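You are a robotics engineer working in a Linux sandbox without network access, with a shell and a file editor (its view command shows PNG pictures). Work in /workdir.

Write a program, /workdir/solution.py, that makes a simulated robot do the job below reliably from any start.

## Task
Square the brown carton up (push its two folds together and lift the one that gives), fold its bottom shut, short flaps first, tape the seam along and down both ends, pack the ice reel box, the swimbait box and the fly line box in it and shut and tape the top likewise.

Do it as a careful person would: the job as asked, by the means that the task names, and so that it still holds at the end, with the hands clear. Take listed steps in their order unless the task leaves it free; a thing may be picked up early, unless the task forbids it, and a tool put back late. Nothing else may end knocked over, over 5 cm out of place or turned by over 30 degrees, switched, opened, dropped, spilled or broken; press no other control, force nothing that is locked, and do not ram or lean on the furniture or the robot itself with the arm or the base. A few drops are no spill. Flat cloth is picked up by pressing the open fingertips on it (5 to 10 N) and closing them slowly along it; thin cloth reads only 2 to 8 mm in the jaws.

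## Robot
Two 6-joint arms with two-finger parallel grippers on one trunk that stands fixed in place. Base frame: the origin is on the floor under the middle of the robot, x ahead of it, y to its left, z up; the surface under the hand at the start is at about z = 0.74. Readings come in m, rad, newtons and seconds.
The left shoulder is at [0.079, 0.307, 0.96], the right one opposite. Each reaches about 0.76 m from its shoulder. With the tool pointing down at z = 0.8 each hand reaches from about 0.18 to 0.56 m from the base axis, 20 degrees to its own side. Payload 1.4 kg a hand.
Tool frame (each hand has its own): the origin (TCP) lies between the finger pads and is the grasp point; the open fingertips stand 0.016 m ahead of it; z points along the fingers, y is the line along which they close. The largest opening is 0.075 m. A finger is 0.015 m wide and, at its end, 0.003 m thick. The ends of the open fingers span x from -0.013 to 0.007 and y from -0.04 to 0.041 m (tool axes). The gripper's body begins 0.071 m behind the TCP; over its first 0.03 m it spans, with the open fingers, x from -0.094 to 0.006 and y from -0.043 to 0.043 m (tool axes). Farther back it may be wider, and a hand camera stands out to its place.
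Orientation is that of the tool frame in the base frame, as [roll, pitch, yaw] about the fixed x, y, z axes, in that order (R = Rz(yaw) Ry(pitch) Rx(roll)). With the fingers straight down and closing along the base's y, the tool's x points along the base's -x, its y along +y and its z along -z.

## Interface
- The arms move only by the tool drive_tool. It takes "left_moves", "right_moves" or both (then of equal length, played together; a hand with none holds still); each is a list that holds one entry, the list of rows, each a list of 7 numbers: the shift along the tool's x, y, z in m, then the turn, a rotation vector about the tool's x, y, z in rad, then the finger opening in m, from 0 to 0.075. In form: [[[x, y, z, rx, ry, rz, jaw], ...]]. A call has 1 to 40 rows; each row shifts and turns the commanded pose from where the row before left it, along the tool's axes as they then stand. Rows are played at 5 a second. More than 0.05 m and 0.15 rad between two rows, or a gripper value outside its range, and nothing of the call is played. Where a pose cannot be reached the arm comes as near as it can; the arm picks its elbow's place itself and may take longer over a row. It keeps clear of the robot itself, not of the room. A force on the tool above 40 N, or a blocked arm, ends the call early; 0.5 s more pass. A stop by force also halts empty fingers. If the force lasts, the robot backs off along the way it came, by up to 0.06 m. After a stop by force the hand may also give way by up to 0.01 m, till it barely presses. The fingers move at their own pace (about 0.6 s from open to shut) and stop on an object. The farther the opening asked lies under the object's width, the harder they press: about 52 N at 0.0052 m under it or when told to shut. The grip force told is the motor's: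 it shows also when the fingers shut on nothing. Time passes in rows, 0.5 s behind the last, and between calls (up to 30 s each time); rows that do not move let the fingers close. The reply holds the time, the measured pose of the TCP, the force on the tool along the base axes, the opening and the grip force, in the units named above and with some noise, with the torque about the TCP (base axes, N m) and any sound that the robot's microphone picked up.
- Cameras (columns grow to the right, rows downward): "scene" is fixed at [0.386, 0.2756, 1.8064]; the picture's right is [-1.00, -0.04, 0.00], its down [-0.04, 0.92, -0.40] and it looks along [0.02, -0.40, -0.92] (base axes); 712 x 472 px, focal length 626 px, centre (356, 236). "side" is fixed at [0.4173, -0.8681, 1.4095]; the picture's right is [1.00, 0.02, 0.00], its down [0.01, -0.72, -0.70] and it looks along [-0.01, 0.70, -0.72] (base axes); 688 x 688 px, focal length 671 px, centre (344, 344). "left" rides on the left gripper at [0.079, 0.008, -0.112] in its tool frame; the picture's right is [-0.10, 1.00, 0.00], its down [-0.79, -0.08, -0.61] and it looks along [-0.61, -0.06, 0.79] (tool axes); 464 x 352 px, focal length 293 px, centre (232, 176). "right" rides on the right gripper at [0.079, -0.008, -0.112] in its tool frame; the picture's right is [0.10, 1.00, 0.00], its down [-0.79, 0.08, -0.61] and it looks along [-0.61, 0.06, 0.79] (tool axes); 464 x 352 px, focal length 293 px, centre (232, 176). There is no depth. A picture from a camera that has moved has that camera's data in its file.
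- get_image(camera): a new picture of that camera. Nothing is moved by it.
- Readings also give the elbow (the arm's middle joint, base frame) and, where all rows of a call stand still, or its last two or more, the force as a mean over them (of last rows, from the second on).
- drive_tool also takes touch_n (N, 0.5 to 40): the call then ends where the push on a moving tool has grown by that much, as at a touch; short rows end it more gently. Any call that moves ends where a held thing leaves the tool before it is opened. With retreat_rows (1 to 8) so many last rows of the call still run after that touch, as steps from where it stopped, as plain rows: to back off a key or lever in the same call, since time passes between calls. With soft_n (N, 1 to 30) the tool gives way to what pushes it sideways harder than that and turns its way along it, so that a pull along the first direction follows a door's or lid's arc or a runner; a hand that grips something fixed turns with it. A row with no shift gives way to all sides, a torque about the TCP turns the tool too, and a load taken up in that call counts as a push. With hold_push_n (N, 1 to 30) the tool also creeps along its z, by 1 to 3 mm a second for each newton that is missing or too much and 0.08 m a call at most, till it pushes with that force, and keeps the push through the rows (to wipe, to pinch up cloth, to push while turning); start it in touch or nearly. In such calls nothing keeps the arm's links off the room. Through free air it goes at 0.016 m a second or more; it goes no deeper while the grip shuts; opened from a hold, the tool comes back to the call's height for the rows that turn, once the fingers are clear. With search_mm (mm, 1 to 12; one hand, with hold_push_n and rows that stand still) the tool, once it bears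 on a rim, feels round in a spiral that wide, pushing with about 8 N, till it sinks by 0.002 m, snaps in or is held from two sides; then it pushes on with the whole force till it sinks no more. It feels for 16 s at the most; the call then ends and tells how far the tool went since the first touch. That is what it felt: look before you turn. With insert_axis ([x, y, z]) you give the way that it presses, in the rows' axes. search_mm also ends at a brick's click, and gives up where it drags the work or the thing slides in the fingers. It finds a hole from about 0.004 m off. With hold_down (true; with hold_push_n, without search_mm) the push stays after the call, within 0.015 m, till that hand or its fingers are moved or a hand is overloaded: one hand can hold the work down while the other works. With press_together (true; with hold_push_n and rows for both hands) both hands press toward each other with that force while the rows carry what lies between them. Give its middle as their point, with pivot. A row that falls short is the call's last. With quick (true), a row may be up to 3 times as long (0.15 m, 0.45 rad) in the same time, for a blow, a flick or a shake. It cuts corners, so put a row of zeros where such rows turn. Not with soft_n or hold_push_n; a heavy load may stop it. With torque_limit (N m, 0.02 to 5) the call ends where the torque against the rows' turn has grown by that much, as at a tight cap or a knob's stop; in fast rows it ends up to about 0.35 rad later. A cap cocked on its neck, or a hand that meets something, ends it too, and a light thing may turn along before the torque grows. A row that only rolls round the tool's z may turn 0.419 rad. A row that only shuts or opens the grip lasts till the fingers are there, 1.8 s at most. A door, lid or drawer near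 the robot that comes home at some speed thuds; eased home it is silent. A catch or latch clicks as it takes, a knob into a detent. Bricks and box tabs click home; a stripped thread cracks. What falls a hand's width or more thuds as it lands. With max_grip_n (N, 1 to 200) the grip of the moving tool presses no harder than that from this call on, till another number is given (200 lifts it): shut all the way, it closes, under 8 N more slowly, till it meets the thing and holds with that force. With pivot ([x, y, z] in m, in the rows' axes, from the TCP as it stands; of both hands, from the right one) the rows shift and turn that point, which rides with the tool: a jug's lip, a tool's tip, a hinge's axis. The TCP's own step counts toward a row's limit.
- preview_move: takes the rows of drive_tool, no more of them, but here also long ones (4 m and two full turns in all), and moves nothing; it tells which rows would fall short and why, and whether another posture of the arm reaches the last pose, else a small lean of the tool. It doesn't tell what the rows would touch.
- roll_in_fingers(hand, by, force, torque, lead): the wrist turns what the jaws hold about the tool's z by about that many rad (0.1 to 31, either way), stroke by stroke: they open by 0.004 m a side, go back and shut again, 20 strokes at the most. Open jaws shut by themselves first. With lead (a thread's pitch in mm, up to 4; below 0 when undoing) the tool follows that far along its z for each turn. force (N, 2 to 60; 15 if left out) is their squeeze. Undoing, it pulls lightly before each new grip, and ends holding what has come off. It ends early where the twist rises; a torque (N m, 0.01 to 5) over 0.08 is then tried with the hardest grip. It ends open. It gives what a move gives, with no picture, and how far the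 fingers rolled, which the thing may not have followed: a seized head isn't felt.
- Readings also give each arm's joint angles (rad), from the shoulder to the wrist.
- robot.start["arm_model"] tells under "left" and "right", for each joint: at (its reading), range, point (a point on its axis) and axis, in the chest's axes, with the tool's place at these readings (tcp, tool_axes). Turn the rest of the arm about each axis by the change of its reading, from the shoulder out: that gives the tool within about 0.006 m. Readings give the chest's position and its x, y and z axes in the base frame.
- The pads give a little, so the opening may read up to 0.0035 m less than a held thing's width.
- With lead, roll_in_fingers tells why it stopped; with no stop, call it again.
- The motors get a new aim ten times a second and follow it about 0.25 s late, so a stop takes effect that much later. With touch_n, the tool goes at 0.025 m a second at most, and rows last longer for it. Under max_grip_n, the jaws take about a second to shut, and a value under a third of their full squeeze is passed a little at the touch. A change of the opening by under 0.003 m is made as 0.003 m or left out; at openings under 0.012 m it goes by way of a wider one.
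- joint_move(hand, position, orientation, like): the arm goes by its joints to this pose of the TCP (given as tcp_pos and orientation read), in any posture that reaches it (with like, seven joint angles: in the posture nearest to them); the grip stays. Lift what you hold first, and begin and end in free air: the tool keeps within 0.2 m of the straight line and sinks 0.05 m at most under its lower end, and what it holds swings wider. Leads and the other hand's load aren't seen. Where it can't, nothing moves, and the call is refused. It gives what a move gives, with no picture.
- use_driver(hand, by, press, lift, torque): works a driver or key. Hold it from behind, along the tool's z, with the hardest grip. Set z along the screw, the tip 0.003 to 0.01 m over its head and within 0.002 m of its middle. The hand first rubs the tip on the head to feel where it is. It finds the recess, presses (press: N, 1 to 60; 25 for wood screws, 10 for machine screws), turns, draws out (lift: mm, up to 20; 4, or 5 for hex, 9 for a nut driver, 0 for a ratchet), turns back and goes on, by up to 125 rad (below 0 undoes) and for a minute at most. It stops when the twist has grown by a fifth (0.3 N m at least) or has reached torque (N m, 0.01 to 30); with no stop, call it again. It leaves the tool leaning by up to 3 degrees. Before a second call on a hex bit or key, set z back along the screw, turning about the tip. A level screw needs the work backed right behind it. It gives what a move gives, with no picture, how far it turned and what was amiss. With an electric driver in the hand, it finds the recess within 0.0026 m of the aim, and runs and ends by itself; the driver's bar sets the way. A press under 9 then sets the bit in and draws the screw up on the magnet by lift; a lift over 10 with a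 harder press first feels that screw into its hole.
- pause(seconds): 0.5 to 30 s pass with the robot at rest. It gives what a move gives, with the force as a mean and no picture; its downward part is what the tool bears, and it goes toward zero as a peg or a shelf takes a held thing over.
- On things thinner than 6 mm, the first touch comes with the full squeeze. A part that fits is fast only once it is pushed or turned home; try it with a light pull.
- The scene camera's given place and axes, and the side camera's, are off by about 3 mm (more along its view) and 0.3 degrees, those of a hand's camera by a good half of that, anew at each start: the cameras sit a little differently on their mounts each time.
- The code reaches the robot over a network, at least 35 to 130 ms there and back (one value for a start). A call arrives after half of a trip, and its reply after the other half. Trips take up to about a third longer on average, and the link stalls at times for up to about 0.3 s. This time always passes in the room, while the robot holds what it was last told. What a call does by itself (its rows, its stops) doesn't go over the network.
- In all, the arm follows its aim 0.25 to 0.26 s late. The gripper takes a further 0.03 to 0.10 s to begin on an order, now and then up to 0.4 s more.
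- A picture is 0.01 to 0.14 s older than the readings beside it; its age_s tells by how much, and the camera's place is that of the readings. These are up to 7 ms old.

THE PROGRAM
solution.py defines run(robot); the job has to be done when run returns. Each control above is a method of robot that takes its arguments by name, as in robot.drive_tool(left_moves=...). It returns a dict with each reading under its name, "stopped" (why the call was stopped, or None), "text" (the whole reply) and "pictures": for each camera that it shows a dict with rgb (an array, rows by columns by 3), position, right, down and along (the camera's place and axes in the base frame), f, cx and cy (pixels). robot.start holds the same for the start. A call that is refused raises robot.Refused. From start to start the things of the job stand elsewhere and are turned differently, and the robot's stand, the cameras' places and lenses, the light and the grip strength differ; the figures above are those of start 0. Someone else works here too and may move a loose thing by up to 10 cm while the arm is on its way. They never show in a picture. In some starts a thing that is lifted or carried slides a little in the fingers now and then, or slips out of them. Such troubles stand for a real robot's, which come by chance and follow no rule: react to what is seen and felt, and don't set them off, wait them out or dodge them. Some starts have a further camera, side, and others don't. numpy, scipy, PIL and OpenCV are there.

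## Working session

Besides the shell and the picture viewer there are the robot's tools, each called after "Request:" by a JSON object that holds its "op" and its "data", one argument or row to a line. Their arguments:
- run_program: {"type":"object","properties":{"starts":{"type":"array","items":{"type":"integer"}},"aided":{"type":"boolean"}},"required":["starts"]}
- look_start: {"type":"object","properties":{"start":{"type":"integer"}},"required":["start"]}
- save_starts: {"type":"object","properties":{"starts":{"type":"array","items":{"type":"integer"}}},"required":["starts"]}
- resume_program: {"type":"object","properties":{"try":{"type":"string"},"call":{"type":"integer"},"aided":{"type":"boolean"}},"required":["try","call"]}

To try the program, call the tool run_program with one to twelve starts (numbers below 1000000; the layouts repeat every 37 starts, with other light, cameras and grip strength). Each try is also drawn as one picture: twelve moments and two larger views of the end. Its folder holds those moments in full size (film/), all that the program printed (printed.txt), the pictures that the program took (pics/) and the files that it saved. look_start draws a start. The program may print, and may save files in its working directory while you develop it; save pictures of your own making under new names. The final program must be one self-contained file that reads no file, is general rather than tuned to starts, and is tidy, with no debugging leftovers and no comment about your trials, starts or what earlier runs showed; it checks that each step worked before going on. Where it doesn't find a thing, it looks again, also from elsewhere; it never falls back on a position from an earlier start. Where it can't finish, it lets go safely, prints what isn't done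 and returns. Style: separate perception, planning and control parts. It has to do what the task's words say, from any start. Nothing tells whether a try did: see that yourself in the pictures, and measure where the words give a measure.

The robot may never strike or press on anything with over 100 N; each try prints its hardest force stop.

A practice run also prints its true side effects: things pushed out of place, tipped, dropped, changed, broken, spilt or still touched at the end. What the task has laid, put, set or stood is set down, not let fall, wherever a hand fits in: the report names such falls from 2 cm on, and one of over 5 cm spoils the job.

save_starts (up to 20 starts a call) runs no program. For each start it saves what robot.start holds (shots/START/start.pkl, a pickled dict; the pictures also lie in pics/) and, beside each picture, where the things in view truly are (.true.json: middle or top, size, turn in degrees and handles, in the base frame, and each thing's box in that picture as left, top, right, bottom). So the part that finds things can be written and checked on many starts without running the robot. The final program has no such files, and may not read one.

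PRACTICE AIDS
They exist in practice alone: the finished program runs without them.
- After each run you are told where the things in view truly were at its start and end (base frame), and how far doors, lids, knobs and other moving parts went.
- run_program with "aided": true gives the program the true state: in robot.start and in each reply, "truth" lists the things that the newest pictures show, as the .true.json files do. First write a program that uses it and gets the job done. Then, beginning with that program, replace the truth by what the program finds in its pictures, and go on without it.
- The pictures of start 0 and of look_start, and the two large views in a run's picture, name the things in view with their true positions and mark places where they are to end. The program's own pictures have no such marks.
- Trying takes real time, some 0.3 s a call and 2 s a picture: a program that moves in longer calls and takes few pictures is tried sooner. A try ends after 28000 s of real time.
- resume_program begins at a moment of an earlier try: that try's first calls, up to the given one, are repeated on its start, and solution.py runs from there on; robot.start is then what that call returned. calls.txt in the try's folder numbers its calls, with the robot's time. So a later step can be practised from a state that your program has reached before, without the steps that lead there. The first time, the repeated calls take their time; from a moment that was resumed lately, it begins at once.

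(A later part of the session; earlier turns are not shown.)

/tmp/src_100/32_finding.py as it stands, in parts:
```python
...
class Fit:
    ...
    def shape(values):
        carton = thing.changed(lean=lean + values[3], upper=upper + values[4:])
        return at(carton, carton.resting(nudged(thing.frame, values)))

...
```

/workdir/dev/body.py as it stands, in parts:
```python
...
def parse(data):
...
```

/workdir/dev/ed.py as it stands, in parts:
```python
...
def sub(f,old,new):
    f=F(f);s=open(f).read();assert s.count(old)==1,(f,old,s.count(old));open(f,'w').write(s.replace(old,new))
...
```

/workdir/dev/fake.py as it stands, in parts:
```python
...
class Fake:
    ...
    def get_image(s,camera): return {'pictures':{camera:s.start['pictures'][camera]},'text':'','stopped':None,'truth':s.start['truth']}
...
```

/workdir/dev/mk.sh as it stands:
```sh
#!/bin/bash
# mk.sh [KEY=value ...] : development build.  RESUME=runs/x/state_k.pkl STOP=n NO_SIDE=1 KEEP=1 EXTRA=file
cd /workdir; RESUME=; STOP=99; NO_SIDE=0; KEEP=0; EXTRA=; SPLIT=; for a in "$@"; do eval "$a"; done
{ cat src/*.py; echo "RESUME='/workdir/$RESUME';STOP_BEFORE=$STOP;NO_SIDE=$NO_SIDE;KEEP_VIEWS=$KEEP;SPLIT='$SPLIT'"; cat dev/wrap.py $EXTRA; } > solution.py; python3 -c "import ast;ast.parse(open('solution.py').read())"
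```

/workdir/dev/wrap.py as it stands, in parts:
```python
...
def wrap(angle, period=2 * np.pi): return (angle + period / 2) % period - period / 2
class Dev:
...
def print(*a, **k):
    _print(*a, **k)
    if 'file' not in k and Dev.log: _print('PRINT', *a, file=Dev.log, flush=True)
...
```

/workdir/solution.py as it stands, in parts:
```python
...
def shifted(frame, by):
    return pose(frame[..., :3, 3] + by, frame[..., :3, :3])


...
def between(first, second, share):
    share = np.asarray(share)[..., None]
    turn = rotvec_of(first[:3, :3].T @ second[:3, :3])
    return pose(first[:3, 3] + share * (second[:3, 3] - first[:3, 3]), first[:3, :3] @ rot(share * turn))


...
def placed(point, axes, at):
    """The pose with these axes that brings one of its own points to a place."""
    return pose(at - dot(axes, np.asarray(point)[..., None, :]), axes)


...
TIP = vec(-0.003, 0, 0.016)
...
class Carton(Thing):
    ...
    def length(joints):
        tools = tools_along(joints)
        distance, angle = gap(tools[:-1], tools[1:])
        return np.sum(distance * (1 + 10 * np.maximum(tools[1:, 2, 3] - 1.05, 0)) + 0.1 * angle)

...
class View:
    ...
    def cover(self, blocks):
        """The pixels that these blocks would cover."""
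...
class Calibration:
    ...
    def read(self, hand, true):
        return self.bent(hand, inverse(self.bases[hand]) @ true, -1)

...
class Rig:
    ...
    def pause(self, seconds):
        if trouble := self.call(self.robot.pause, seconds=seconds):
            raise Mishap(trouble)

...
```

```bash
cd /workdir && sed -n 175,352p src/32_finding.py; cat dev/mont.py dev/crop.py
```

```text
    on_face = points - 0.004 * outward + 0.6 * BOARD * np.sign(facing)[..., None] * normals
    seen = view.clear_to(on_face, hiding) * view.clear_to(points + 0.006 * outward, ())
    return (contrast / 2 - 0.15) * seen * np.minimum(4 * np.abs(facing), 1)


def seen_through(view, boards, hiding):
    """For each board, at how many spots of its outer half the view plainly shows something else than card."""
    spots = np.column_stack(grid((0.1, 0.45, 0.8), np.linspace(-0.85, 0.85, 6), [0]))
    points = np.array([apply(board.frame, spots * board.half) for board in boards])
    other = (view.light > 0.3) * (1 - ndimage.maximum_filter(view.like("card"), 7))
    return np.sum(sample(other, view.project(points)) * view.clear_to(points, hiding), axis=1)


def with_flap_read(views, carton, index, hiding, trust=2.0):
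    """The carton with an upper flap at the angle at which it explains most edges that nothing else explains.

    Trust is the evidence that it takes to move the flap far from its supposed angle. A long flap that has been
    pressed shut springs only halfway back.
    """
    first, last = (-10, 120) if index in SHORTS else (40 if carton.upper[index] > 80 * DEG else -10, 90)
    angles = np.arange(first, last + 1, 2) * DEG
    flaps = moved(carton.seat(index), [flap(SIDES[index], angle) for angle in angles])
    others = carton.without_flap(index)
    own, opposite = board_edges(flaps), board_edges([carton.blocks()[3 * (index ^ 1) + 1]], (1, -1))
    score = -trust * np.minimum(np.abs(angles - carton.upper[index]), 1)
    for view in views:
        weight = 1 if view.camera in HANDS else 0.5
        score += weight * edge_evidence(view, *own, hiding + others).sum(axis=1)
        score -= weight * seen_through(view, flaps, hiding + others) / 2
        taken, spots = np.maximum(edge_evidence(view, *opposite, hiding + others), 0), opposite[0] - 0.006 * opposite[1]
        score -= [weight * np.sum(taken * board.hides(view.frame[:3, 3], spots)) for board in flaps]
    return carton.folded([index], angles[np.argmax(ndimage.gaussian_filter1d(score, 1))])


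def tape_contrasts(views, carton):
    """For spots along the seam and down both ends, how much the middle differs from the card on both sides of it."""
    tracks = [(np.linspace(-0.09, 0.09, 10)[:, None] * X + LID * Z, Z)]
    tracks += [(end * OUTSIDE[0] / 2 + vec(0.04, 0.03, 0.02)[:, None] * Z, end) for end in (X, -X)]
    across, contrasts = vec(-0.05, -0.044, -0.009, -0.005, 0.005, 0.009, 0.044, 0.05)[:, None] * Y, []
    for spots, face in tracks:
        points, seen = apply(carton.frame, spots[:, None] + across), []
        for view in views:
            pixels = view.project(points)
            looks = np.dstack([sample(view.chroma, pixels), 0.5 * np.log(sample(view.light, pixels))])
            middle = np.median(looks[:, 2:6], axis=1)
            clear = view.clear_to(points, ()) & (unit(view.frame[:3, 3] - points) @ carton.frame[:3, :3] @ face > 0.25)
            sides = [np.where(clear[:, side].all(axis=1) & clear[:, 2:6].all(axis=1),
                              np.linalg.norm(middle - looks[:, side].mean(axis=1), axis=1), np.nan)
                     for side in (slice(0, 2), slice(6, 8))]
            seen.append(np.fmin(*sides))
        contrasts.append(np.fmax.reduce(seen))
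    return np.concatenate(contrasts)


def likeliest(views, thing, frames, inset, pitch, count=1):
    """Those of many poses at which the thing's edges lie best within its colour."""
    (colour, blocks), = thing.parts.items()
    points = np.vstack([block.rim(inset, pitch) for block in blocks])
    points = points[np.unique(np.rint(points / (0.7 * pitch)), axis=0, return_index=True)[1]]
    for screen in thing.screens:
        points = points[~screen.hides(frames[0, 2, :3], points)]
    votes = [(view, view.free * np.minimum(2.5 * cv2.blur(view.like(colour), (3, 3)) - 1, 1)) for view in views]
    scores = np.concatenate([sum(view.lookup(vote, view.project(apply(part, points))).sum(axis=-1)
                                 for view, vote in votes)
                             for part in np.array_split(frames, len(frames) // 2000 + 1)])
    chosen = []
    for _ in range(count):
        chosen.append(frames[scores.argmax()])
        distance, angle = gap(frames, chosen[-1])
        scores[(distance < 0.04) & (angle < 25 * DEG)] = -np.inf
    return chosen


def scattered(frame, spots, turns):
    """A pose moved to each spot on the table and turned by each angle."""
    spot, turn = grid(np.arange(len(spots)), turns)
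    return upright(np.column_stack([spots[spot], np.full(len(spot), frame[2, 3])]), turn) @ pose(axes=frame[:3, :3])


def spots_in(xs, ys, pitch):
    return np.column_stack(grid(np.arange(*xs, pitch), np.arange(*ys, pitch)))


def spots_with(views, colour, height, count):
    """The spots above the table at which the views agree best on this colour."""
    spots = spots_in((0.1, 0.9), (-0.85, 0.6), 0.008)
    points = np.column_stack([spots, np.full(len(spots), height)])
    votes = sum(view.lookup(view.free * (cv2.blur(view.like(colour), (5, 5)) - 0.2), view.project(points))
                for view in views)
    best = np.argsort(-votes)[:count]
    return spots[best[votes[best] > 0.2]]


def guesses(views, thing, attitudes):
    """A few likely poses of a thing anywhere on the table, resting in one of these attitudes."""
    (colour, blocks), = thing.parts.items()
    found = []
    for axes in attitudes:
        frame = thing.resting(pose(axes=axes))
        if colour == "card":
            frames = scattered(frame, spots_in((0.2, 0.66), (-0.5, 0.3), 0.015), np.arange(-90, 90, 6) * DEG)
            found += likeliest(views, thing, frames, 0.008, 0.06, count=3)
        elif colour == "paper":
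            frames = scattered(frame, spots_in((0.45, 0.9), (-0.45, 0.2), 0.012), np.arange(-28, 29, 4) * DEG)
            found += likeliest(views, thing, frames, 0.007, 0.03, count=3)
        elif len(spots := spots_with(views, colour, TABLE + 0.03, 150)):
            frames = scattered(frame, spots, np.arange(0, 360, 10) * DEG)
            frames = shifted(frames, (frames[:, :3, 3] - apply(frames, blocks[0].frame[:3, 3])) * (1, 1, 0))
            found += likeliest(views, thing, frames, 0.004, 0.012, count=3)
    return [at(thing, frame) for frame in found]


def roll_evidence(views, gun):
    """How much of the gun's roll, as far as its plate leaves that in sight, has the colours of tape and hub."""
    ring = ROLL + 0.045 * swung(X, Y, np.arange(12) * np.pi / 6)
    points = apply(gun.frame, np.vstack([ring - 0.018 * Z, ring + 0.018 * Z]))
    plate = moved(gun.frame, gun.screens[:1], 0.004)
    seen = np.array([view.clear_to(points, plate) for view in views])
    matches = [sample(np.maximum(view.like("tape"), view.like("red")), view.project(points)) for view in views]
    return np.sum(seen * matches) / (seen.sum() + 6)


def find(views, thing, attitudes, hiding):
    """The best fit of a thing anywhere on the table."""
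    narrowing = NARROWING[1:] if thing.name in ITEMS else NARROWING
    fits = [refined(views, guess, hiding, narrowing) for guess in guesses(views, thing, attitudes)]
    for fit in fits if thing.name == GUN else ():
        fit.merit *= roll_evidence(views, fit.thing) ** 2
    return best_fit(fits or [Fit(thing, 0, 0)])


def resting_attitudes(thing):
    """The ways in which a thing may lie on the table."""
    if thing.name in ITEMS:
        return [np.eye(3), rot(SHUT * X), rot(SHUT * Y)]
    if thing.name == GUN:
        return [np.eye(3), GUN_ON_HUB, *GUN_ON_EDGE]
    if thing.is_flat():
        return [thing.frame[:3, :3]]
    return [np.eye(3), rot(SHUT * X), rot(np.pi * X)]


def nearest_twin(thing, frame):
    """Of a thing's poses that look alike, the one that is turned least from this frame."""
    if thing.name == GUN or gap(thing.frame, frame)[1] < SHUT:
        return thing
    twin = at(thing, nudged(thing.frame, (0, 0, np.pi)))
    if thing.name == CARTON and not thing.is_flat():
        twin = thing.half_turned()
    return min(thing, twin, key=lambda other: gap(other.frame, frame)[1])


def right_way_round(views, carton):
    """The flat carton or its half turn, whichever has the slots of its upper layer on dark lines."""
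    def darkness(twin):
        along, end, across = grid(np.linspace(0.065, 0.115, 8), [-1, 1], np.linspace(-0.012, 0.012, 17))
        points = apply(twin.place(), np.column_stack([0.04 + across, end * along, np.full(len(end), 0.01)]))
        total = 0
        for view in views:
            light = sample(view.light, view.project(points)).reshape(-1, 17)
            seen = view.clear_to(points, ()).reshape(-1, 17).all(axis=1)
            total += np.sum(seen * (np.median(light, axis=1) - light.min(axis=1) - 0.2))
        return total

    return max(carton, at(carton, nudged(carton.frame, (0, 0, np.pi))), key=darkness)


def find_table(views):
    """The outline of the part of the table that the views show."""
    xs, ys = np.arange(0.0, 1.0, 0.01), np.arange(-1.0, 0.8, 0.01)
    points = np.column_stack(grid(xs, ys, [TABLE]))
    votes = sum(view.lookup(view.free * (view.like("table") - 0.3), view.project(points)) for view in views)
    patches, count = ndimage.label(ndimage.binary_opening(votes.reshape(len(xs), -1) > 0.2, iterations=2))
    sizes = np.bincount(patches.ravel(), minlength=2)[1:]
    table = np.isin(patches, 1 + np.flatnonzero(sizes > 0.15 * sizes.max())).ravel()
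    return ConvexHull(points[table, :2]).equations if count else None


#!/usr/bin/env python3
"""mont.py out.jpg cols width files..."""
import sys
from PIL import Image, ImageDraw
out,cols,w=sys.argv[1],int(sys.argv[2]),int(sys.argv[3]); fs=sys.argv[4:]
ims=[Image.open(f).convert('RGB') for f in fs]
ims=[i.resize((w,int(i.height*w/i.width)),Image.LANCZOS) for i in ims]
rows=[ims[i:i+cols] for i in range(0,len(ims),cols)]
H=[max(i.height for i in r) for r in rows]
im=Image.new('RGB',(w*min(cols,len(ims)),sum(H)));y=0;k=0
for r,h in zip(rows,H):
    for j,i in enumerate(r):
        im.paste(i,(j*w,y)); ImageDraw.Draw(im).text((j*w+3,y+3),fs[k].split('/')[-1],fill=(255,255,0));k+=1
    y+=h
im.save(out,quality=88)
#!/usr/bin/env python3
"""crop.py x y z half cols w files... : crops round a 3D point"""
import sys,json,numpy as np,cv2
P=np.array(sys.argv[1:4],float);half=float(sys.argv[4]);cols,w=map(int,sys.argv[5:7]);ims=[]
for f in sys.argv[7:]:
    c=json.load(open(f[:-4]+'.json'));d=P-c['position'];z=d@c['along'];u=c['cx']+c['f']*(d@c['right'])/z;v=c['cy']+c['f']*(d@c['down'])/z;h=half*c['f']/z;k=w/(2*h)
    i=cv2.warpAffine(cv2.imread(f),np.array([[k,0,-k*(u-h)],[0,k,-k*(v-h)]]),(w,w),flags=cv2.INTER_CUBIC);cv2.putText(i,f.split('/')[-1][:-4],(3,14),0,.45,(0,255,255));ims.append(i)
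ims+=[0*ims[0]]*(-len(ims)%cols);cv2.imwrite('/workdir/v/a.jpg',np.vstack([np.hstack(ims[k:k+cols]) for k in range(0,len(ims),cols)]),[1,88])
```

```bash
cd /workdir && python3 - <<'P'
import cv2,numpy as np
d='runs/101_start217/pics/'
names=['364_right','373_scene','374_side','378_scene','379_side','382_right','385_right','398_right','403_right','405_right']
ims=[]
for n in names:
    im=cv2.imread(d+n+'.png')
    if 'scene' in n: im=im[0:200,430:700]
    if 'side' in n: im=im[250:560,300:688]
    im=cv2.resize(im,(400,300)); cv2.putText(im,n,(5,18),0,.6,(0,255,255),2); ims.append(im)
while len(ims)%4: ims.append(0*ims[0])
cv2.imwrite('v/a.jpg',np.vstack([np.hstack(ims[i:i+4]) for i in range(0,len(ims),4)]))
P
```

```text
(no output)
```

View /workdir/v/a.jpg

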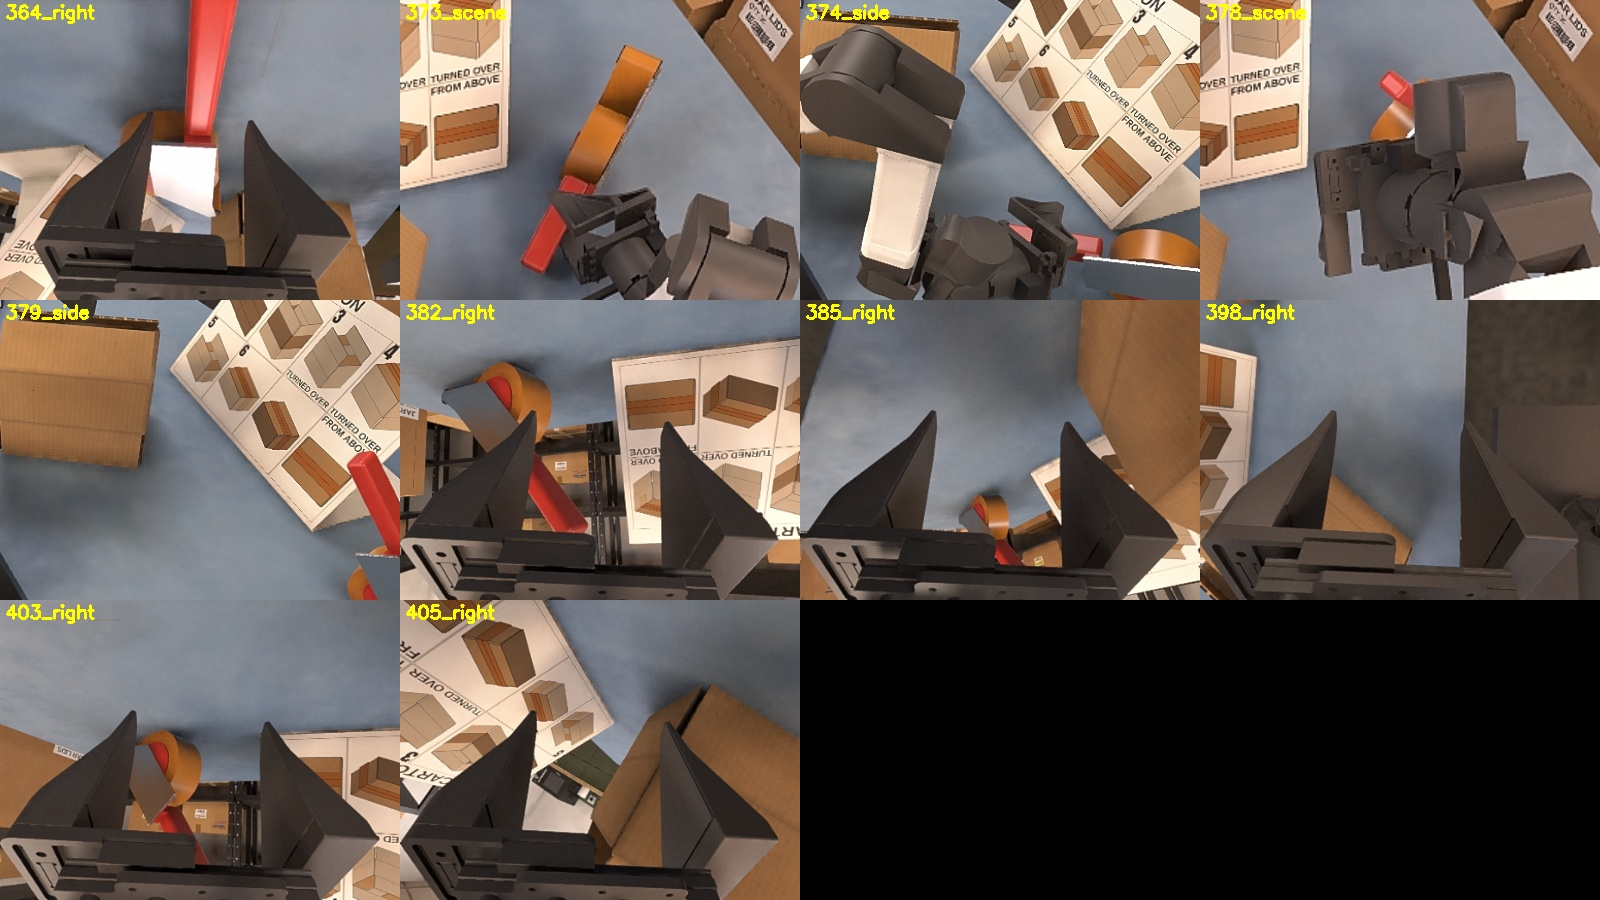

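```bash
cd /workdir && ls runs/101_start217/pics | grep png | awk -F_ '$1>=318 && $1<=382' | tr '\n' ' '; python3 - <<'P'
import cv2,numpy as np,glob,os
d='runs/101_start217/pics/'
names=sorted(os.path.basename(f)[:-4] for f in glob.glob(d+'*_scene.png') if 325<=int(os.path.basename(f)[:3])<=380)
ims=[]
for n in names:
    im=cv2.imread(d+n+'.png')
    im=im[0:290,330:712]
    im=cv2.resize(im,(400,300)); cv2.putText(im,n,(5,18),0,.6,(0,255,255),2); ims.append(im)
im=cv2.imread('runs/101_start217/film/10_672s.png'); print(im.shape)
h,w=im.shape[:2]
ims.append(cv2.resize(im[0:int(290*h/472),int(330*w/712):],(400,300)))
while len(ims)%4: ims.append(0*ims[0])
cv2.imwrite('v/a.jpg',np.vstack([np.hstack(ims[i:i+4]) for i in range(0,len(ims),4)]))
P
```

```text
319_right.png 322_left.png 323_scene.png 324_side.png 326_left.png 328_scene.png 329_side.png 330_right.png 332_scene.png 333_side.png 335_right.png 336_scene.png 337_side.png 339_scene.png 340_side.png 341_right.png 346_scene.png 347_side.png 348_scene.png 349_side.png 350_right.png 353_right.png 355_left.png 356_scene.png 357_side.png 359_left.png 362_scene.png 363_side.png 364_right.png 373_scene.png 374_side.png 375_right.png 378_scene.png 379_side.png 382_right.png (400, 640, 3)
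```

View /workdir/v/a.jpg

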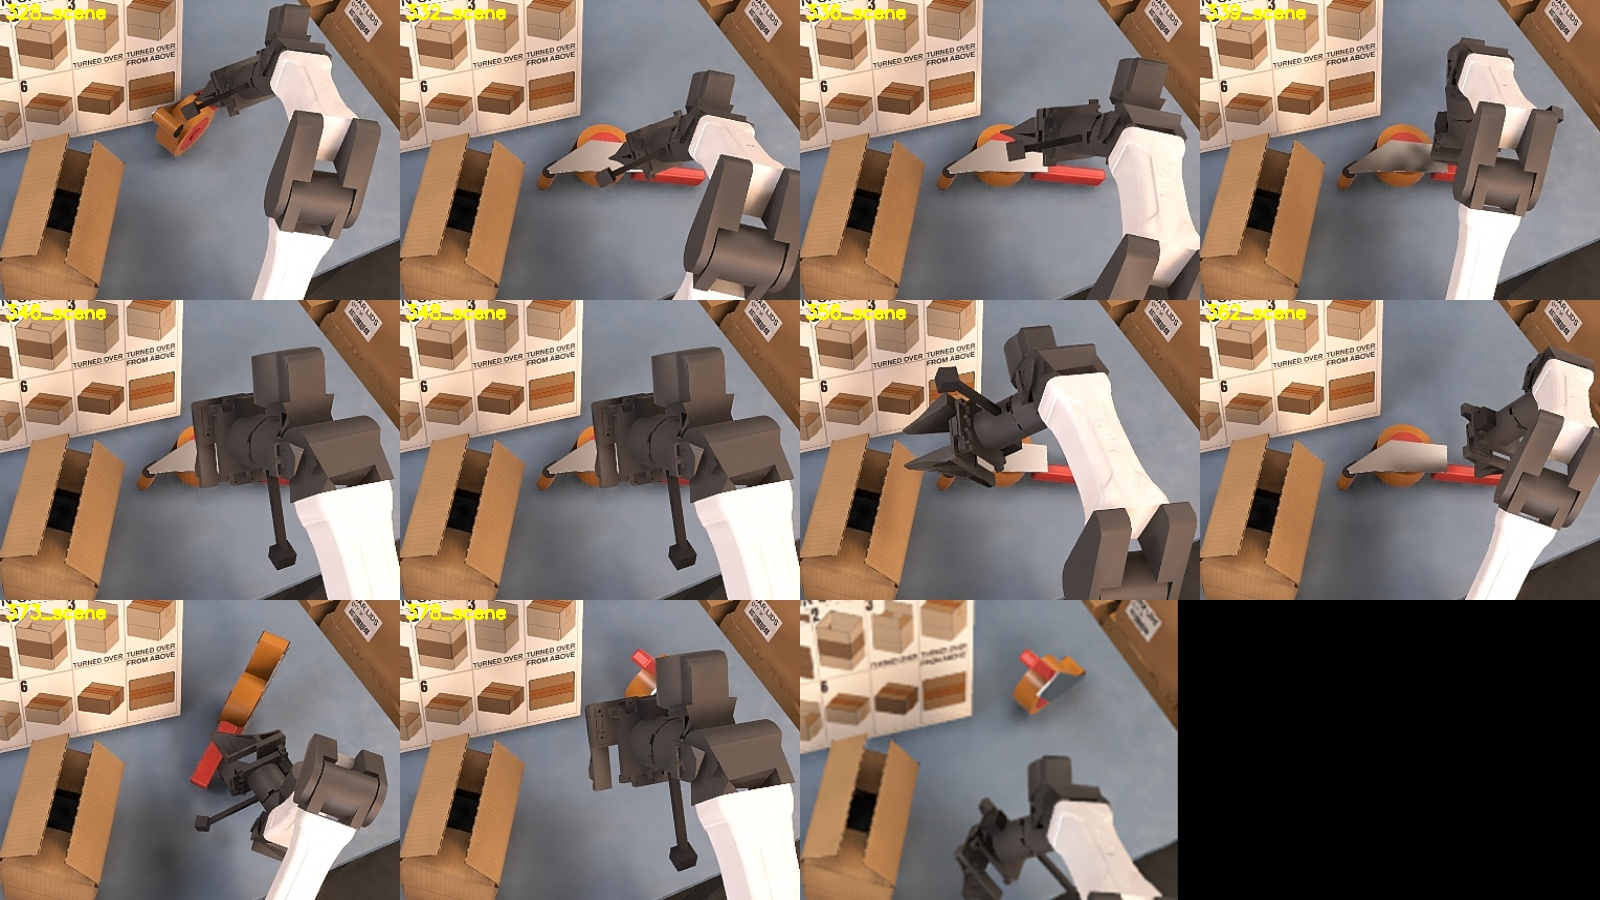

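```bash
cd /workdir && grep -n -A6 "^def between" /tmp/src_099/10_geometry.py; grep -n -A22 "^def plan_hook" /tmp/src_099/46_plan_items.py | tail -12; cat dev/dryrun.py | head -50; cat dev/ed.py; nproc
```

```text
96:def between(first, second, share):
97-    share = np.asarray(share)[..., None]
98-    turn = rotvec_of(first[:3, :3].T @ second[:3, :3])
99-    return pose(first[:3, 3] + share * (second[:3, 3] - first[:3, 3]), first[:3, :3] @ rot(share * turn))
100-
101-
102-def gap(first, second):
104-        pick, behind = grid(np.flatnonzero((leanings[:, :, 2] @ normals[k] > 0.2) & (leanings[:, 2, 0] < 0.25)),
105-                            vec(0.02, 0.03, 0.04))
106-        first = placed(TIP, leanings[pick], edge + behind[:, None] * normals[k])
107-        last = placed(TIP, leanings[pick], edge - (length[k] - 0.015) * normals[k])
108-        tools = np.array([shifted(first, 0.04 * Z), *(between(first, last, share) for share in np.linspace(0, 1, 5)),
109-                          shifted(last, 0.01 * normals[k] + 0.04 * Z)])
110-        score = worth(hand, tools, 0, blocks, score=PER_METRE * clearance(arm_balls(hand, first, 0), box.blocks()))
111-        rating = np.minimum(score, 0.2) - 0.1 * np.abs(leanings[pick, :, 2] @ cross(Z, normals[k])) - behind
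112-        chosen = best(np.where(score > LEAST, 1 + rating, 0), "reach behind the " + name)
113-        return rating[chosen] + 4 * gains[k], Stroke(hand, tools[:, chosen]), -length[k] * normals[k]
114-
115-    staying = slide_gains(scene, name, np.zeros((1, 3)))[0]
"""dryrun.py K.. : plan the whole job with perfect perception and a perfect robot"""
import sys,glob,time,pickle,traceback,io,os
sys.path[:0]=['/workdir/dev']
from fake import Fake
from layouts import truth
src=''.join(open(f).read() for f in sorted(glob.glob('/workdir/src/*.py')));open('/tmp/dry_src_'+str(os.getpid())+'.py','w').write(src)
exec(compile(src,'/tmp/dry_src_'+str(os.getpid())+'.py','exec'))
np.set_printoptions(precision=3,suppress=True,linewidth=200)
import warnings;warnings.showwarning=lambda m,*a,**k:print("WARN",m,[f"{f.name}:{f.lineno}" for f in traceback.extract_stack()[-7:-2]]);warnings.simplefilter("always",RuntimeWarning)
LEAF=pickle.load(open('/workdir/dev/leaf.pkl','rb'));LAY=pickle.load(open('/workdir/dev/lay.pkl','rb')) if os.path.exists('/workdir/dev/lay.pkl') else {}
TAB=pickle.load(open("/workdir/dev/table.pkl","rb"))
def xyy(f): return f"({f[0,3]:.3f},{f[1,3]:.3f},{heading(f[:3,0])/DEG:.0f})"
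def survey(self):
    s=self.scene;T=truth(K);x,y,a=LEAF[K];s.put(at(leaflet(),upright(vec(x,y,TABLE),a)));c=T['brown carton']
    near,gun=LAY.get(K,(.25,(.44,-.5)))
    s.table=TAB[K];ys=np.arange(0,.8,.005);left=ys[s.inland(np.column_stack([ys*0+.45,ys]))>0].max()
    s.table=np.array([[-1,0,near],[0,1,-left],[1,0,-1.],[0,-1,-.8]])
    s.put(Carton(frame=lying(upright(vec(*c['centre'][:2],TABLE),c['yaw']*DEG),FLAT)))
    for n in ITEMS: s.put(at(item(n),upright(vec(*T[n]['centre']),T[n]['yaw']*DEG)))
    s.put(at(tape_gun(),upright(vec(*gun,.769),10*DEG)));self.rig.rest(*HANDS)
Lookout.survey=survey;Lookout.locate=lambda s,name,views,*a:s.scene.things[name];Lookout.glance=lambda *a:True;Lookout.inspect_flaps=lambda s,h,f=(),a=0:s.scene.put(s.scene.carton.folded(f,a));Rig.view=lambda *a:None;Lookout.check_boxes=lambda *a,**k:None
Rig.gap=lambda s,h: s.fake_gap[h] if s.openings[h]==0 and h in s.fake_gap else s.openings[h]
Rig.fake_gap={}
exec(open('/workdir/dev/dry_extra.py').read())
for K in map(int,sys.argv[1:]) if len(sys.argv)>1 else range(37):
    robot=Fake(K);job=Job(robot);o=f'{K:2}';t=time.time();notes=[]
    for i,(name,step) in enumerate(job.steps()):
        try: step()
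        except Exception as e:
            o+=f' FAIL {name}: {e}'
            if not isinstance(e,Mishap):traceback.print_exc()
            break
    print(o,*notes,f"| {robot.r['clock']:.0f}s {robot.n} calls, cpu {time.time()-t:.0f}s",flush=True)
import os;os.chdir('/workdir')
import glob
def F(f): return glob.glob('src/'+f+'*')[0] if f[0].isdigit() else f
def sub(f,old,new):
    f=F(f);s=open(f).read();assert s.count(old)==1,(f,old,s.count(old));open(f,'w').write(s.replace(old,new))
def cut(f,a,b,new):
    f=F(f);s=open(f).read();assert s.count(a)==1,(f,a,s.count(a));i=s.index(a);j=s.index(b,i+1) if b else len(s);open(f,'w').write(s[:i]+new+s[j:])
2
```

```bash
cd /workdir && diff -r /tmp/src_099 /tmp/src_100 | grep -c '^[<>]'; diff -rq /tmp/src_099 /tmp/src_100; ls exp | tail -20 | tr '\n' ' '; cat exp/h1.py | head -30
```

```text
168
Files /tmp/src_099/10_geometry.py and /tmp/src_100/10_geometry.py differ
Files /tmp/src_099/20_arm.py and /tmp/src_100/20_arm.py differ
Files /tmp/src_099/22_shapes.py and /tmp/src_100/22_shapes.py differ
Files /tmp/src_099/25_clearance.py and /tmp/src_100/25_clearance.py differ
Files /tmp/src_099/30_vision.py and /tmp/src_100/30_vision.py differ
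Files /tmp/src_099/32_finding.py and /tmp/src_100/32_finding.py differ
Files /tmp/src_099/44_plan_flaps.py and /tmp/src_100/44_plan_flaps.py differ
Files /tmp/src_099/45_plan_carry.py and /tmp/src_100/45_plan_carry.py differ
Files /tmp/src_099/46_plan_items.py and /tmp/src_100/46_plan_items.py differ
Files /tmp/src_099/47_plan_gun.py and /tmp/src_100/47_plan_gun.py differ
Files /tmp/src_099/49_plan_places.py and /tmp/src_100/49_plan_places.py differ
Files /tmp/src_099/60_rig.py and /tmp/src_100/60_rig.py differ
Files /tmp/src_099/62_lookout.py and /tmp/src_100/62_lookout.py differ
Files /tmp/src_099/70_job.py and /tmp/src_100/70_job.py differ
q6.py r1.py sq1.py sq2.py sq3.py sq4.py sq5.py sq6.py sq7.py sq8.py stop1.py t1.py t2.py t3.py t4.py t5.py t6.py t7.py t8.py t9.py def run(robot):
    job = revive(robot, '050_start7/state_7.pkl'); rig = job.rig; scene = job.scene
    taping = Taping(scene); rig.held['right'] = GUN, taping.grip
    scene.put(scene.carton.folded(range(4), SHUT))
    job.lookout.locate(CARTON, job.lookout.views())
    tool, point = taping.holds[1]; c = inverse(taping.carton.frame) @ tool
    dlog('hold', c, point)
    for x, y, push, opening in [(0, .05, 10, 0), (0, .045, 17, .03), (-.05, .05, 17, 0), (0, .05, 14, 0), (0, .05, 17, 0), (0, .04, 17, 0)]:
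        t = scene.carton.frame @ placed(point, c[:3, :3], vec(x, y, LID))
        dlog('TEST', x, y, push, opening)
        try: rig.travel('left', shifted(t, .035 * Z), opening)
        except Mishap: continue
        rig.play(Stroke('left', [t, t], -vec(0, push)[:, None] * Z, point), speed=.05)
        rig.pause(4); rig.view('side'); rig.view('scene')
        rig.play(Stroke('left', [t, shifted(t, .02 * Z)], (0, 0, 0), point), speed=.05)
        rig.view('side'); rig.view('scene'); rig.pause(.5)
        if Dev.truth[CARTON]['centre'][2] > .87: break
```

```bash
cd /workdir && python3 - <<'P'
import sys; sys.path.insert(0,'dev')
from ed import *
sub('46','''        last = placed(TIP, leanings[pick], edge - (length[k] - 0.015) * normals[k])
        tools = np.array([shifted(first, 0.04 * Z), *(between(first, last, share) for share in np.linspace(0, 1, 5)),
                          shifted(last, 0.01 * normals[k] + 0.04 * Z)])
''','''        way = -(behind + length[k] - 0.015)[:, None] * normals[k]
        tools = np.array([shifted(first, 0.04 * Z), *(shifted(first, share * way) for share in np.linspace(0, 1, 5)),
                          shifted(first, way + 0.01 * normals[k] + 0.04 * Z)])
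''')
s=open('dev/wrap.py').read()
s+='''
# line coverage
COVER = set()
def start_cover():
    mon, me = sys.monitoring, start_cover.__code__.co_filename
    def line(code, n):
        if code.co_filename == me: COVER.add(n)
        return mon.DISABLE
    mon.use_tool_id(3, 'cover'); mon.register_callback(3, mon.events.LINE, line); mon.set_events(3, mon.events.LINE)
_run = run
def covered(fn):
    def g(robot):
        start_cover()
        try: return fn(robot)
        finally: open('cover.txt', 'w').write(' '.join(map(str, sorted(COVER))))
    return g
run = covered(_run)
'''
open('dev/wrap.py','w').write(s)
open('dev/cover.py','w').write('''"""cover.py : lines of src that no dev run or dry run has executed (matched by function and text)"""
import glob,ast,os,sys
def table(text):
    lines=text.split('\\n');out={}
    def walk(node,path):
        for c in ast.iter_child_nodes(node):
            p=path+[c.name] if isinstance(c,(ast.FunctionDef,ast.ClassDef)) else path
            if isinstance(c,ast.stmt) and path and not isinstance(c,(ast.FunctionDef,ast.ClassDef)) and not (isinstance(c,ast.Expr) and isinstance(c.value,ast.Constant)) and not isinstance(node,ast.ClassDef):
                last=c.body[0].lineno-1 if hasattr(c,'body') else c.end_lineno
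                for n in range(c.lineno,max(last,c.lineno)+1): out[n]=('.'.join(path),' '.join(l.strip() for l in lines[c.lineno-1:max(last,c.lineno)]))
            walk(c,p)
    walk(ast.parse(text),[]);return out
seen={'sim':set(),'dry':set()}
for f in glob.glob('/workdir/runs/*/cover.txt')+glob.glob('/workdir/cov/*/cover.txt'):
    t=table(open(os.path.dirname(f)+'/solution.py').read())
    seen['dry' if '/cov/' in f else 'sim']|={t[n] for n in map(int,open(f).read().split()) if n in t}
now=table(''.join(open(f).read() for f in sorted(glob.glob('/workdir/src/*.py'))));last=None
for key in dict.fromkeys(now.values()):
    if key not in seen['sim'] and (key not in seen['dry'] or '-s' in sys.argv):
        print((key[0]+':\\n' if key[0]!=last else '')+'   '+('(dry) ' if key in seen['dry'] else '')+key[1][:90]);last=key[0]
''')
s=open('dev/dryrun.py').read()
s=s.replace("for K in map(int,sys.argv","""import atexit
COVER=set();_mon=sys.monitoring
def _line(code,n):
    if code.co_filename.startswith('/tmp/dry_src_'): COVER.add(n)
    return _mon.DISABLE
_mon.use_tool_id(3,'cover');_mon.register_callback(3,_mon.events.LINE,_line);_mon.set_events(3,_mon.events.LINE)
def _save():
    d=f'/workdir/cov/{os.getpid()}_{int(time.time())}';os.makedirs(d);open(d+'/solution.py','w').write(src);open(d+'/cover.txt','w').write(' '.join(map(str,COVER)))
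atexit.register(_save)
for K in map(int,sys.argv""")
open('dev/dryrun.py','w').write(s)
P
cat > exp/e217.py <<'P'
def run(robot):
    Dev.log = open('log.txt', 'w'); print(sys.version[:7])
    for k in range(6):
        r = robot.get_image(camera='scene'); robot.get_image(camera='side')
        print(r.get('clock'), [{a: t[a] for a in ('centre', 'yaw', 'tilt', 'handles') if a in t} for t in r.get('truth', []) if 'gun' in t['name']])
        r = robot.pause(seconds=0.5 + k)
    print(r['right_tcp_pos'], r['right_orientation'])
P
bash dev/mk.sh EXTRA=exp/e217.py; cat dev/dry_extra.py; (timeout 560 python3 dev/dryrun.py 29 34 > /tmp/dry1.txt 2>&1 &)
```

```text
def wrapped(cls,name,before=None,after=None):
    old=getattr(cls,name) if cls else globals()[name]
    def f(*a,**k):
        if before:before(*a,**k)
        r=old(*a,**k)
        if after:after(r,*a,**k)
        return r
    setattr(cls,name,f) if cls else globals().__setitem__(name,f)
def top(*names): return sys._getframe(3).f_code.co_name in names
def inspect_flaps(s,h,f=(),a=0):
    if a is not None: s.scene.put(s.scene.carton.folded(f,a))
    frame = s.scene.carton.rightward().frame
    points = apply(frame, np.column_stack(grid((-0.11, 0, 0.11), (-0.07, 0.07), [LID])))
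    for eye in (h,OTHER[h]):
        if eye not in s.rig.held: s.look(eye, points, facing=unit(Z - 0.7 * SIDE[eye] * frame[:3, 0]), distance=0.27)
Lookout.inspect_flaps=inspect_flaps
Lookout.read_flaps=lambda s,v,f,*a:SHUT
Lookout.sees_inside=lambda *a:True
Lookout.inspect_load=lambda s,h,**k:s.rig.held[h][1]
Lookout.inspect_tape=lambda s:True
Lookout.views=lambda s,*a:[]
class Heard(list):
    def clear(s): s[:]=['rip']
wrapped(Rig,'__init__',None,lambda r,s,*a:setattr(s,'heard',Heard()))
wrapped(Job,'take',lambda s,name,hand,grip:Rig.fake_gap.update({hand:width_in(s.scene.things[name],grip)-.002}))
wrapped(Rig,'release',None,lambda r,s,hand:None)
wrapped(Rig,'set_fingers',None,lambda r,s,hand,o,*a,**k:o>0.01 and Rig.fake_gap.pop(hand,0))
wrapped(Job,'transfer',lambda s,name,goals:notes.append('T'+name[0]))
wrapped(Job,'clasp',lambda s,c,*a:Rig.fake_gap.update({c.hand:.003}),lambda r,s,c,*a:Rig.fake_gap.pop(c.hand,0))
wrapped(None,'plan_fold',None,lambda r,*a,**k:top('plan_at') and notes.append(f"f{100*r[0]:.0f}"))
wrapped(None,'best_place',None,lambda r,*a:notes.append('BEST'+xyy(r)))
wrapped(None,'plan_taping',None,lambda r,*a:top('plan_at') and notes.append(f"t{100*r[0]:.0f}"))
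wrapped(Job,'pull',lambda s,name:notes.append('pull'))
wrapped(Job,'slide',lambda s,g:notes.append('S'))
wrapped(Job,'square',lambda s:notes.append('sq'))
wrapped(Job,'pinch_carry',lambda s,h,*a:notes.append('p'+h[0]))
def print(*a,**k):
    if a and a[0]=='trying again:': notes.append(f'[{a[1]}]'.replace('the arms find no way to','no'))
    else: __builtins__.print(*a,**k)
wrapped(Job,'take_gun',lambda s,grip:(Rig.fake_gap.update({'right':.022}),notes.append('G')))
wrapped(None,'plan_packing',None,lambda r,*a,**k:top("put_in","plan_at") and notes.append(f"P{r[1][0]}{100*r[0]:.0f}"))
wrapped(None,'plan_squeeze',None,lambda r,*a:sys._getframe(4).f_code.co_name=='plan_at' and notes.append(f'r{100*r[0]:.0f}'))
wrapped(Job,'tape',lambda s:notes.append('tape'))
```

Request:
{"op": "resume_program", "data": {
  "try": "101_start217",
  "call": 350,
  "aided": true
}}

```text
start 217: the program ran to its end; ended at 644 s after 18 calls; force stops 0; side effects: order gun is still touched; picture: runs/102_start217/film.png
truly, at the start (base frame, m): brown carton middle [0.299, -0.189, 0.742], turned -76.0 degrees; ice reel box middle [0.257, 0.108, 0.76], turned -31.0 degrees; brown carton inside top [0.255, -0.2, 0.818], turned -76.0 degrees; swimbait box middle [0.437, 0.033, 0.755], turned -17.0 degrees; fly line box middle [0.391, 0.136, 0.757], turned -99.0 degrees; brown carton back wall middle [0.336, -0.334, 0.751], turned to 178.0 degrees (shut 90.0, open 0.0); brown carton back bottom flap middle [0.25, -0.356, 0.751], turned to 0.0 degrees (shut 90.0, open 0.0); brown carton left wall middle [0.29, -0.155, 0.748], turned to 2.0 degrees (shut 90.0, open 0.0); brown carton front bottom flap middle [0.213, -0.211, 0.742], turned to 0.0 degrees (shut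 90.0, open 0.0); brown carton left bottom flap middle [0.208, -0.176, 0.748], turned to 0.0 degrees (shut 90.0, open 0.0); brown carton right wall middle [0.345, -0.368, 0.744], turned to 2.0 degrees (shut 90.0, open 0.0); brown carton right bottom flap middle [0.262, -0.389, 0.744], turned to -0.0 degrees (shut 90.0, open 0.0); brown carton back top flap middle [0.422, -0.312, 0.751], turned to 0.0 degrees (shut 90.0, open 0.0); brown carton front top flap middle [0.385, -0.167, 0.742], turned to 0.0 degrees (shut 90.0, open 0.0); brown carton left top flap middle [0.372, -0.134, 0.748], turned to 0.0 degrees (shut 90.0, open 0.0); brown carton right top flap middle [0.427, -0.347, 0.744], turned to -0.0 degrees (shut 90.0, open 0.0)
truly, at the end (base frame, m): brown carton middle [0.469, -0.136, 0.866], turned 143.0 degrees; ice reel box middle [0.466, 0.296, 0.76], turned -31.0 degrees; brown carton inside top [0.423, -0.197, 0.911], turned 143.0 degrees; swimbait box middle [0.319, 0.305, 0.755], turned 43.0 degrees; fly line box middle [0.391, 0.223, 0.757], turned -39.0 degrees; red tape gun middle [0.523, -0.604, 0.793], turned -54.0 degrees; brown carton left top flap middle [0.509, -0.263, 0.782], turned to 0.0 degrees (shut 90.0, open 0.0); brown carton left wall middle [0.509, -0.263, 0.866], turned to 87.4 degrees (shut 90.0, open 0.0); brown carton back top flap middle [0.371, -0.254, 0.778], turned to -0.4 degrees (shut 90.0, open 0.0); brown carton back wall middle [0.371, -0.254, 0.866], turned to 92.6 degrees (shut 90.0, open 0.0); carton leaflet middle [0.724, -0.348, 0.873], turned -100.0 degrees; brown carton left bottom flap middle [0.48, -0.238, 0.914], turned to 89.3 degrees (shut 90.0, open 0.0); brown carton right wall middle [0.331, -0.127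, 0.866], turned to 87.4 degrees (shut 90.0, open 0.0); brown carton back bottom flap middle [0.387, -0.233, 0.944], turned to 45.0 degrees (shut 90.0, open 0.0); brown carton right bottom flap middle [0.36, -0.152, 0.914], turned to 89.0 degrees (shut 90.0, open 0.0); brown carton front bottom flap middle [0.451, -0.16, 0.941], turned to 51.0 degrees (shut 90.0, open 0.0)
truly, parts that move: brown carton back wall turns from 90 (shut) to 0 (open) degrees: 178 at the start, 45 to 178 on the way, 92.6 at the end; brown carton back bottom flap turns from 90 (shut) to 0 (open) degrees: 0 at the start, 0 to 79.7 on the way, 45 at the end; brown carton left wall turns from 90 (shut) to 0 (open) degrees: 2 at the start, 2 to 135 on the way, 87.4 at the end; brown carton front bottom flap turns from 90 (shut) to 0 (open) degrees: 0 at the start, -1 to 90 on the way, 51 at the end; brown carton left bottom flap turns from 90 (shut) to 0 (open) degrees: 0 at the start, -5.4 to 147.8 on the way, 89.3 at the end; brown carton right wall turns from 90 (shut) to 0 (open) degrees: 2 at the start, 2 to 135 on the way, 87.4 at the end; brown carton right bottom flap turns from 90 (shut) to 0 (open) degrees: -0 at the start, -0.2 to 146.9 on the way, 89 at the end; brown carton back top flap turns from 90 (shut) to 0 (open) degrees: 0 at the start, -0.4 to 3.4 on the way, -0.4 at the end
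3.13.15
None [{'centre': [0.523, -0.604, 0.793], 'yaw': -54.0, 'tilt': 90, 'handles': [[0.467, -0.527, 0.784]]}]
None [{'centre': [0.523, -0.604, 0.793], 'yaw': -54.0, 'tilt': 90, 'handles': [[0.467, -0.527, 0.784]]}]
None [{'centre': [0.523, -0.604, 0.793], 'yaw': -54.0, 'tilt': 90, 'handles': [[0.467, -0.527, 0.784]]}]
None [{'centre': [0.523, -0.604, 0.793], 'yaw': -54.0, 'tilt': 90, 'handles': [[0.467, -0.527, 0.784]]}]
None [{'centre': [0.523, -0.604, 0.793], 'yaw': -54.0, 'tilt': 90, 'handles': [[0.467, -0.528, 0.784]]}]
None [{'centre': [0.523, -0.604, 0.793], 'yaw': -54.0, 'tilt': 90, 'handles': [[0.467, -0.528, 0.785]]}]
[0.4699, -0.5313, 0.8022] [1.763, 0.3, 1.539]
```

```bash
cd /workdir
for f in $(grep -l "gun has slipped" runs/0[789]*/printed.txt runs/10*/printed.txt); do d=$(dirname $f); echo "== $d $(tail -1 $f | cut -c1-70)"; [ -f $d/log.txt ] && grep -A14 "PRINT trying again: the tape gun has slipped" $d/log.txt | grep -m1 -E "MOVED tape|FOUND tape" | cut -c1-170;  [ -f $d/log.txt ] && grep -B4 "PRINT trying again: the tape gun has slipped" $d/log.txt | grep -E "^\[.*\] [a-z_]+:" | tail -1 | cut -c1-100; done; cat /tmp/dry1.txt; ls -d runs/0[89]*_start* runs/10[01]* | wc -l
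```

```text
== runs/081_start31 end call 772 t=1288 real=1768 w87 b 90? 90? 90? 90? t 90 90 90 90 @0.3
[737 1232s] end_strip:2916>travel | l[0.15  0.534 0.958] e[-1.  1. -2.] 0.3d F[1. 1. 0.] g30 
== runs/081_start7 FAILED 7 taping the bottom Stuck('too many attempts have failed') achi
[253 459s] take_gun:2820 | r[ 0.325 -0.621  0.792] e[-8.  1. -6.] 2.3d F[-1. -0. -5.] g22 held[-3. -
== runs/082_start7 end call 361 t=644 real=292 w87 b 90 90 90 90 t 1 -0 2 -0 @0.488,-0.13
[254 461s] take_gun:2848 | r[ 0.325 -0.621  0.792] e[-8.  1. -5.] 2.5d F[-0.  1. -5.] g22 held[-5. -
== runs/089_start23 end call 769 t=1303 real=1766 w87? b 90? 90? 90? 90? t 90? 90? 90? 90 
[275 481s] take_gun:2894 | r[ 0.42  -0.541  0.791] e[-7. -4. -8.] 2.9d F[-0. -0. -5.] g22 held[ 0. -
== runs/090_start29 FAILED 7 taping the bottom Stuck('too many attempts have failed') achi
[372 634s]    MOVED tape gun [0.707, -0.505, 0.773] 85.0 -> [0.714, -0.507, 0.769] 87.0 0
[370 628s] take_gun:2902 | r[ 0.472 -0.639  0.786] e[ -6.  -8. -15.] 3.0d F[ 0.  0. -5.] g22 held[ 0
== runs/092_start49 FAILED 9 packing the ice reel box Stuck('too many attempts have failed
[239 466s] take_gun:2931 | r[ 0.468 -0.64   0.791] e[-7. -6. -9.] 3.3d F[ 1. -1. -4.] g22 held[ 0. -
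== runs/098_start38 end call 699 t=1361 real=1678 w87? b 90 90? 90? 90 t 90 90? 90 90 @0.4
[237 479s] take_gun:2992 | r[ 0.445 -0.584  0.79 ] e[ -6.  -2. -10.] 2.9d F[ 0. -0. -4.] g22 held[-2
== runs/098_start57 FAILED 7 taping the bottom Stuck('the tape gun is nowhere to be seen')
[279 552s]    MOVED tape gun [0.77, -0.503, 0.769] 176.0 -> [0.782, -0.52, 0.767] -178.0 175
== runs/099_start64 end call 669 t=1319 real=1793 w87 b 90 90? 90? 90 t 90 90 90 90 @0.472
[260 520s] take_gun:3038 | r[ 0.394 -0.585  0.79 ] e[-3. -1. -7.] 1.6d F[ 0. -0. -5.] g22 held[-3. -
== runs/099_start67 end call 814 t=1520 real=1987 w87 b 90 90? 90 90 t 90 90 90 90 @0.467,
[317 620s]    MOVED tape gun [0.494, -0.511, 0.768] 103.0 -> [0.491, -0.514, 0.767] 104.0 175
[315 614s] take_gun:3038 | r[ 0.382 -0.581  0.791] e[-8. -2. -8.] 3.0d F[ 0. -1. -6.] g22 held[-5. -
== runs/099_start70 end call 683 t=1309 real=1805 w88 b 90 90? 90 90 t 90 90 90 90 @0.468,
[488 956s] take_gun:3038 | r[ 0.431 -0.537  0.79 ] e[ -7.  -2. -10.] 2.7d F[ 0.  0. -5.] g22 held[-4
== runs/101_start217 Giving up: the tape gun is nowhere to be seen. Not done: taping the bo
== runs/101_start223 The carton is packed and taped shut.
29 Ts Ti S sq pr f34 f33 f22 f15 tape t11 G G Ts Ts Ts Ts S r23 pr Pl15 Pl21 BEST(0.375,0.075,-44) Tf pull BEST(0.375,0.075,-44) Tf pull BEST(0.375,0.075,-44) Tf Pl13 Pl20 Pl21 Pl21 pl f40 f33 f22 f22 tape t26 G G | 826s 301 calls, cpu 96s
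34 Ts Ti S sq pr f34 f33 f22 f15 tape t11 G G Ts Ts Ts Ts S r23 pr Pl15 Pl21 BEST(0.375,0.075,-44) Tf pull BEST(0.375,0.075,-44) Tf pull Pl13 Pl20 Pl21 Pl21 pl f40 f33 f22 f22 tape t26 G G | 795s 291 calls, cpu 83s
105
```

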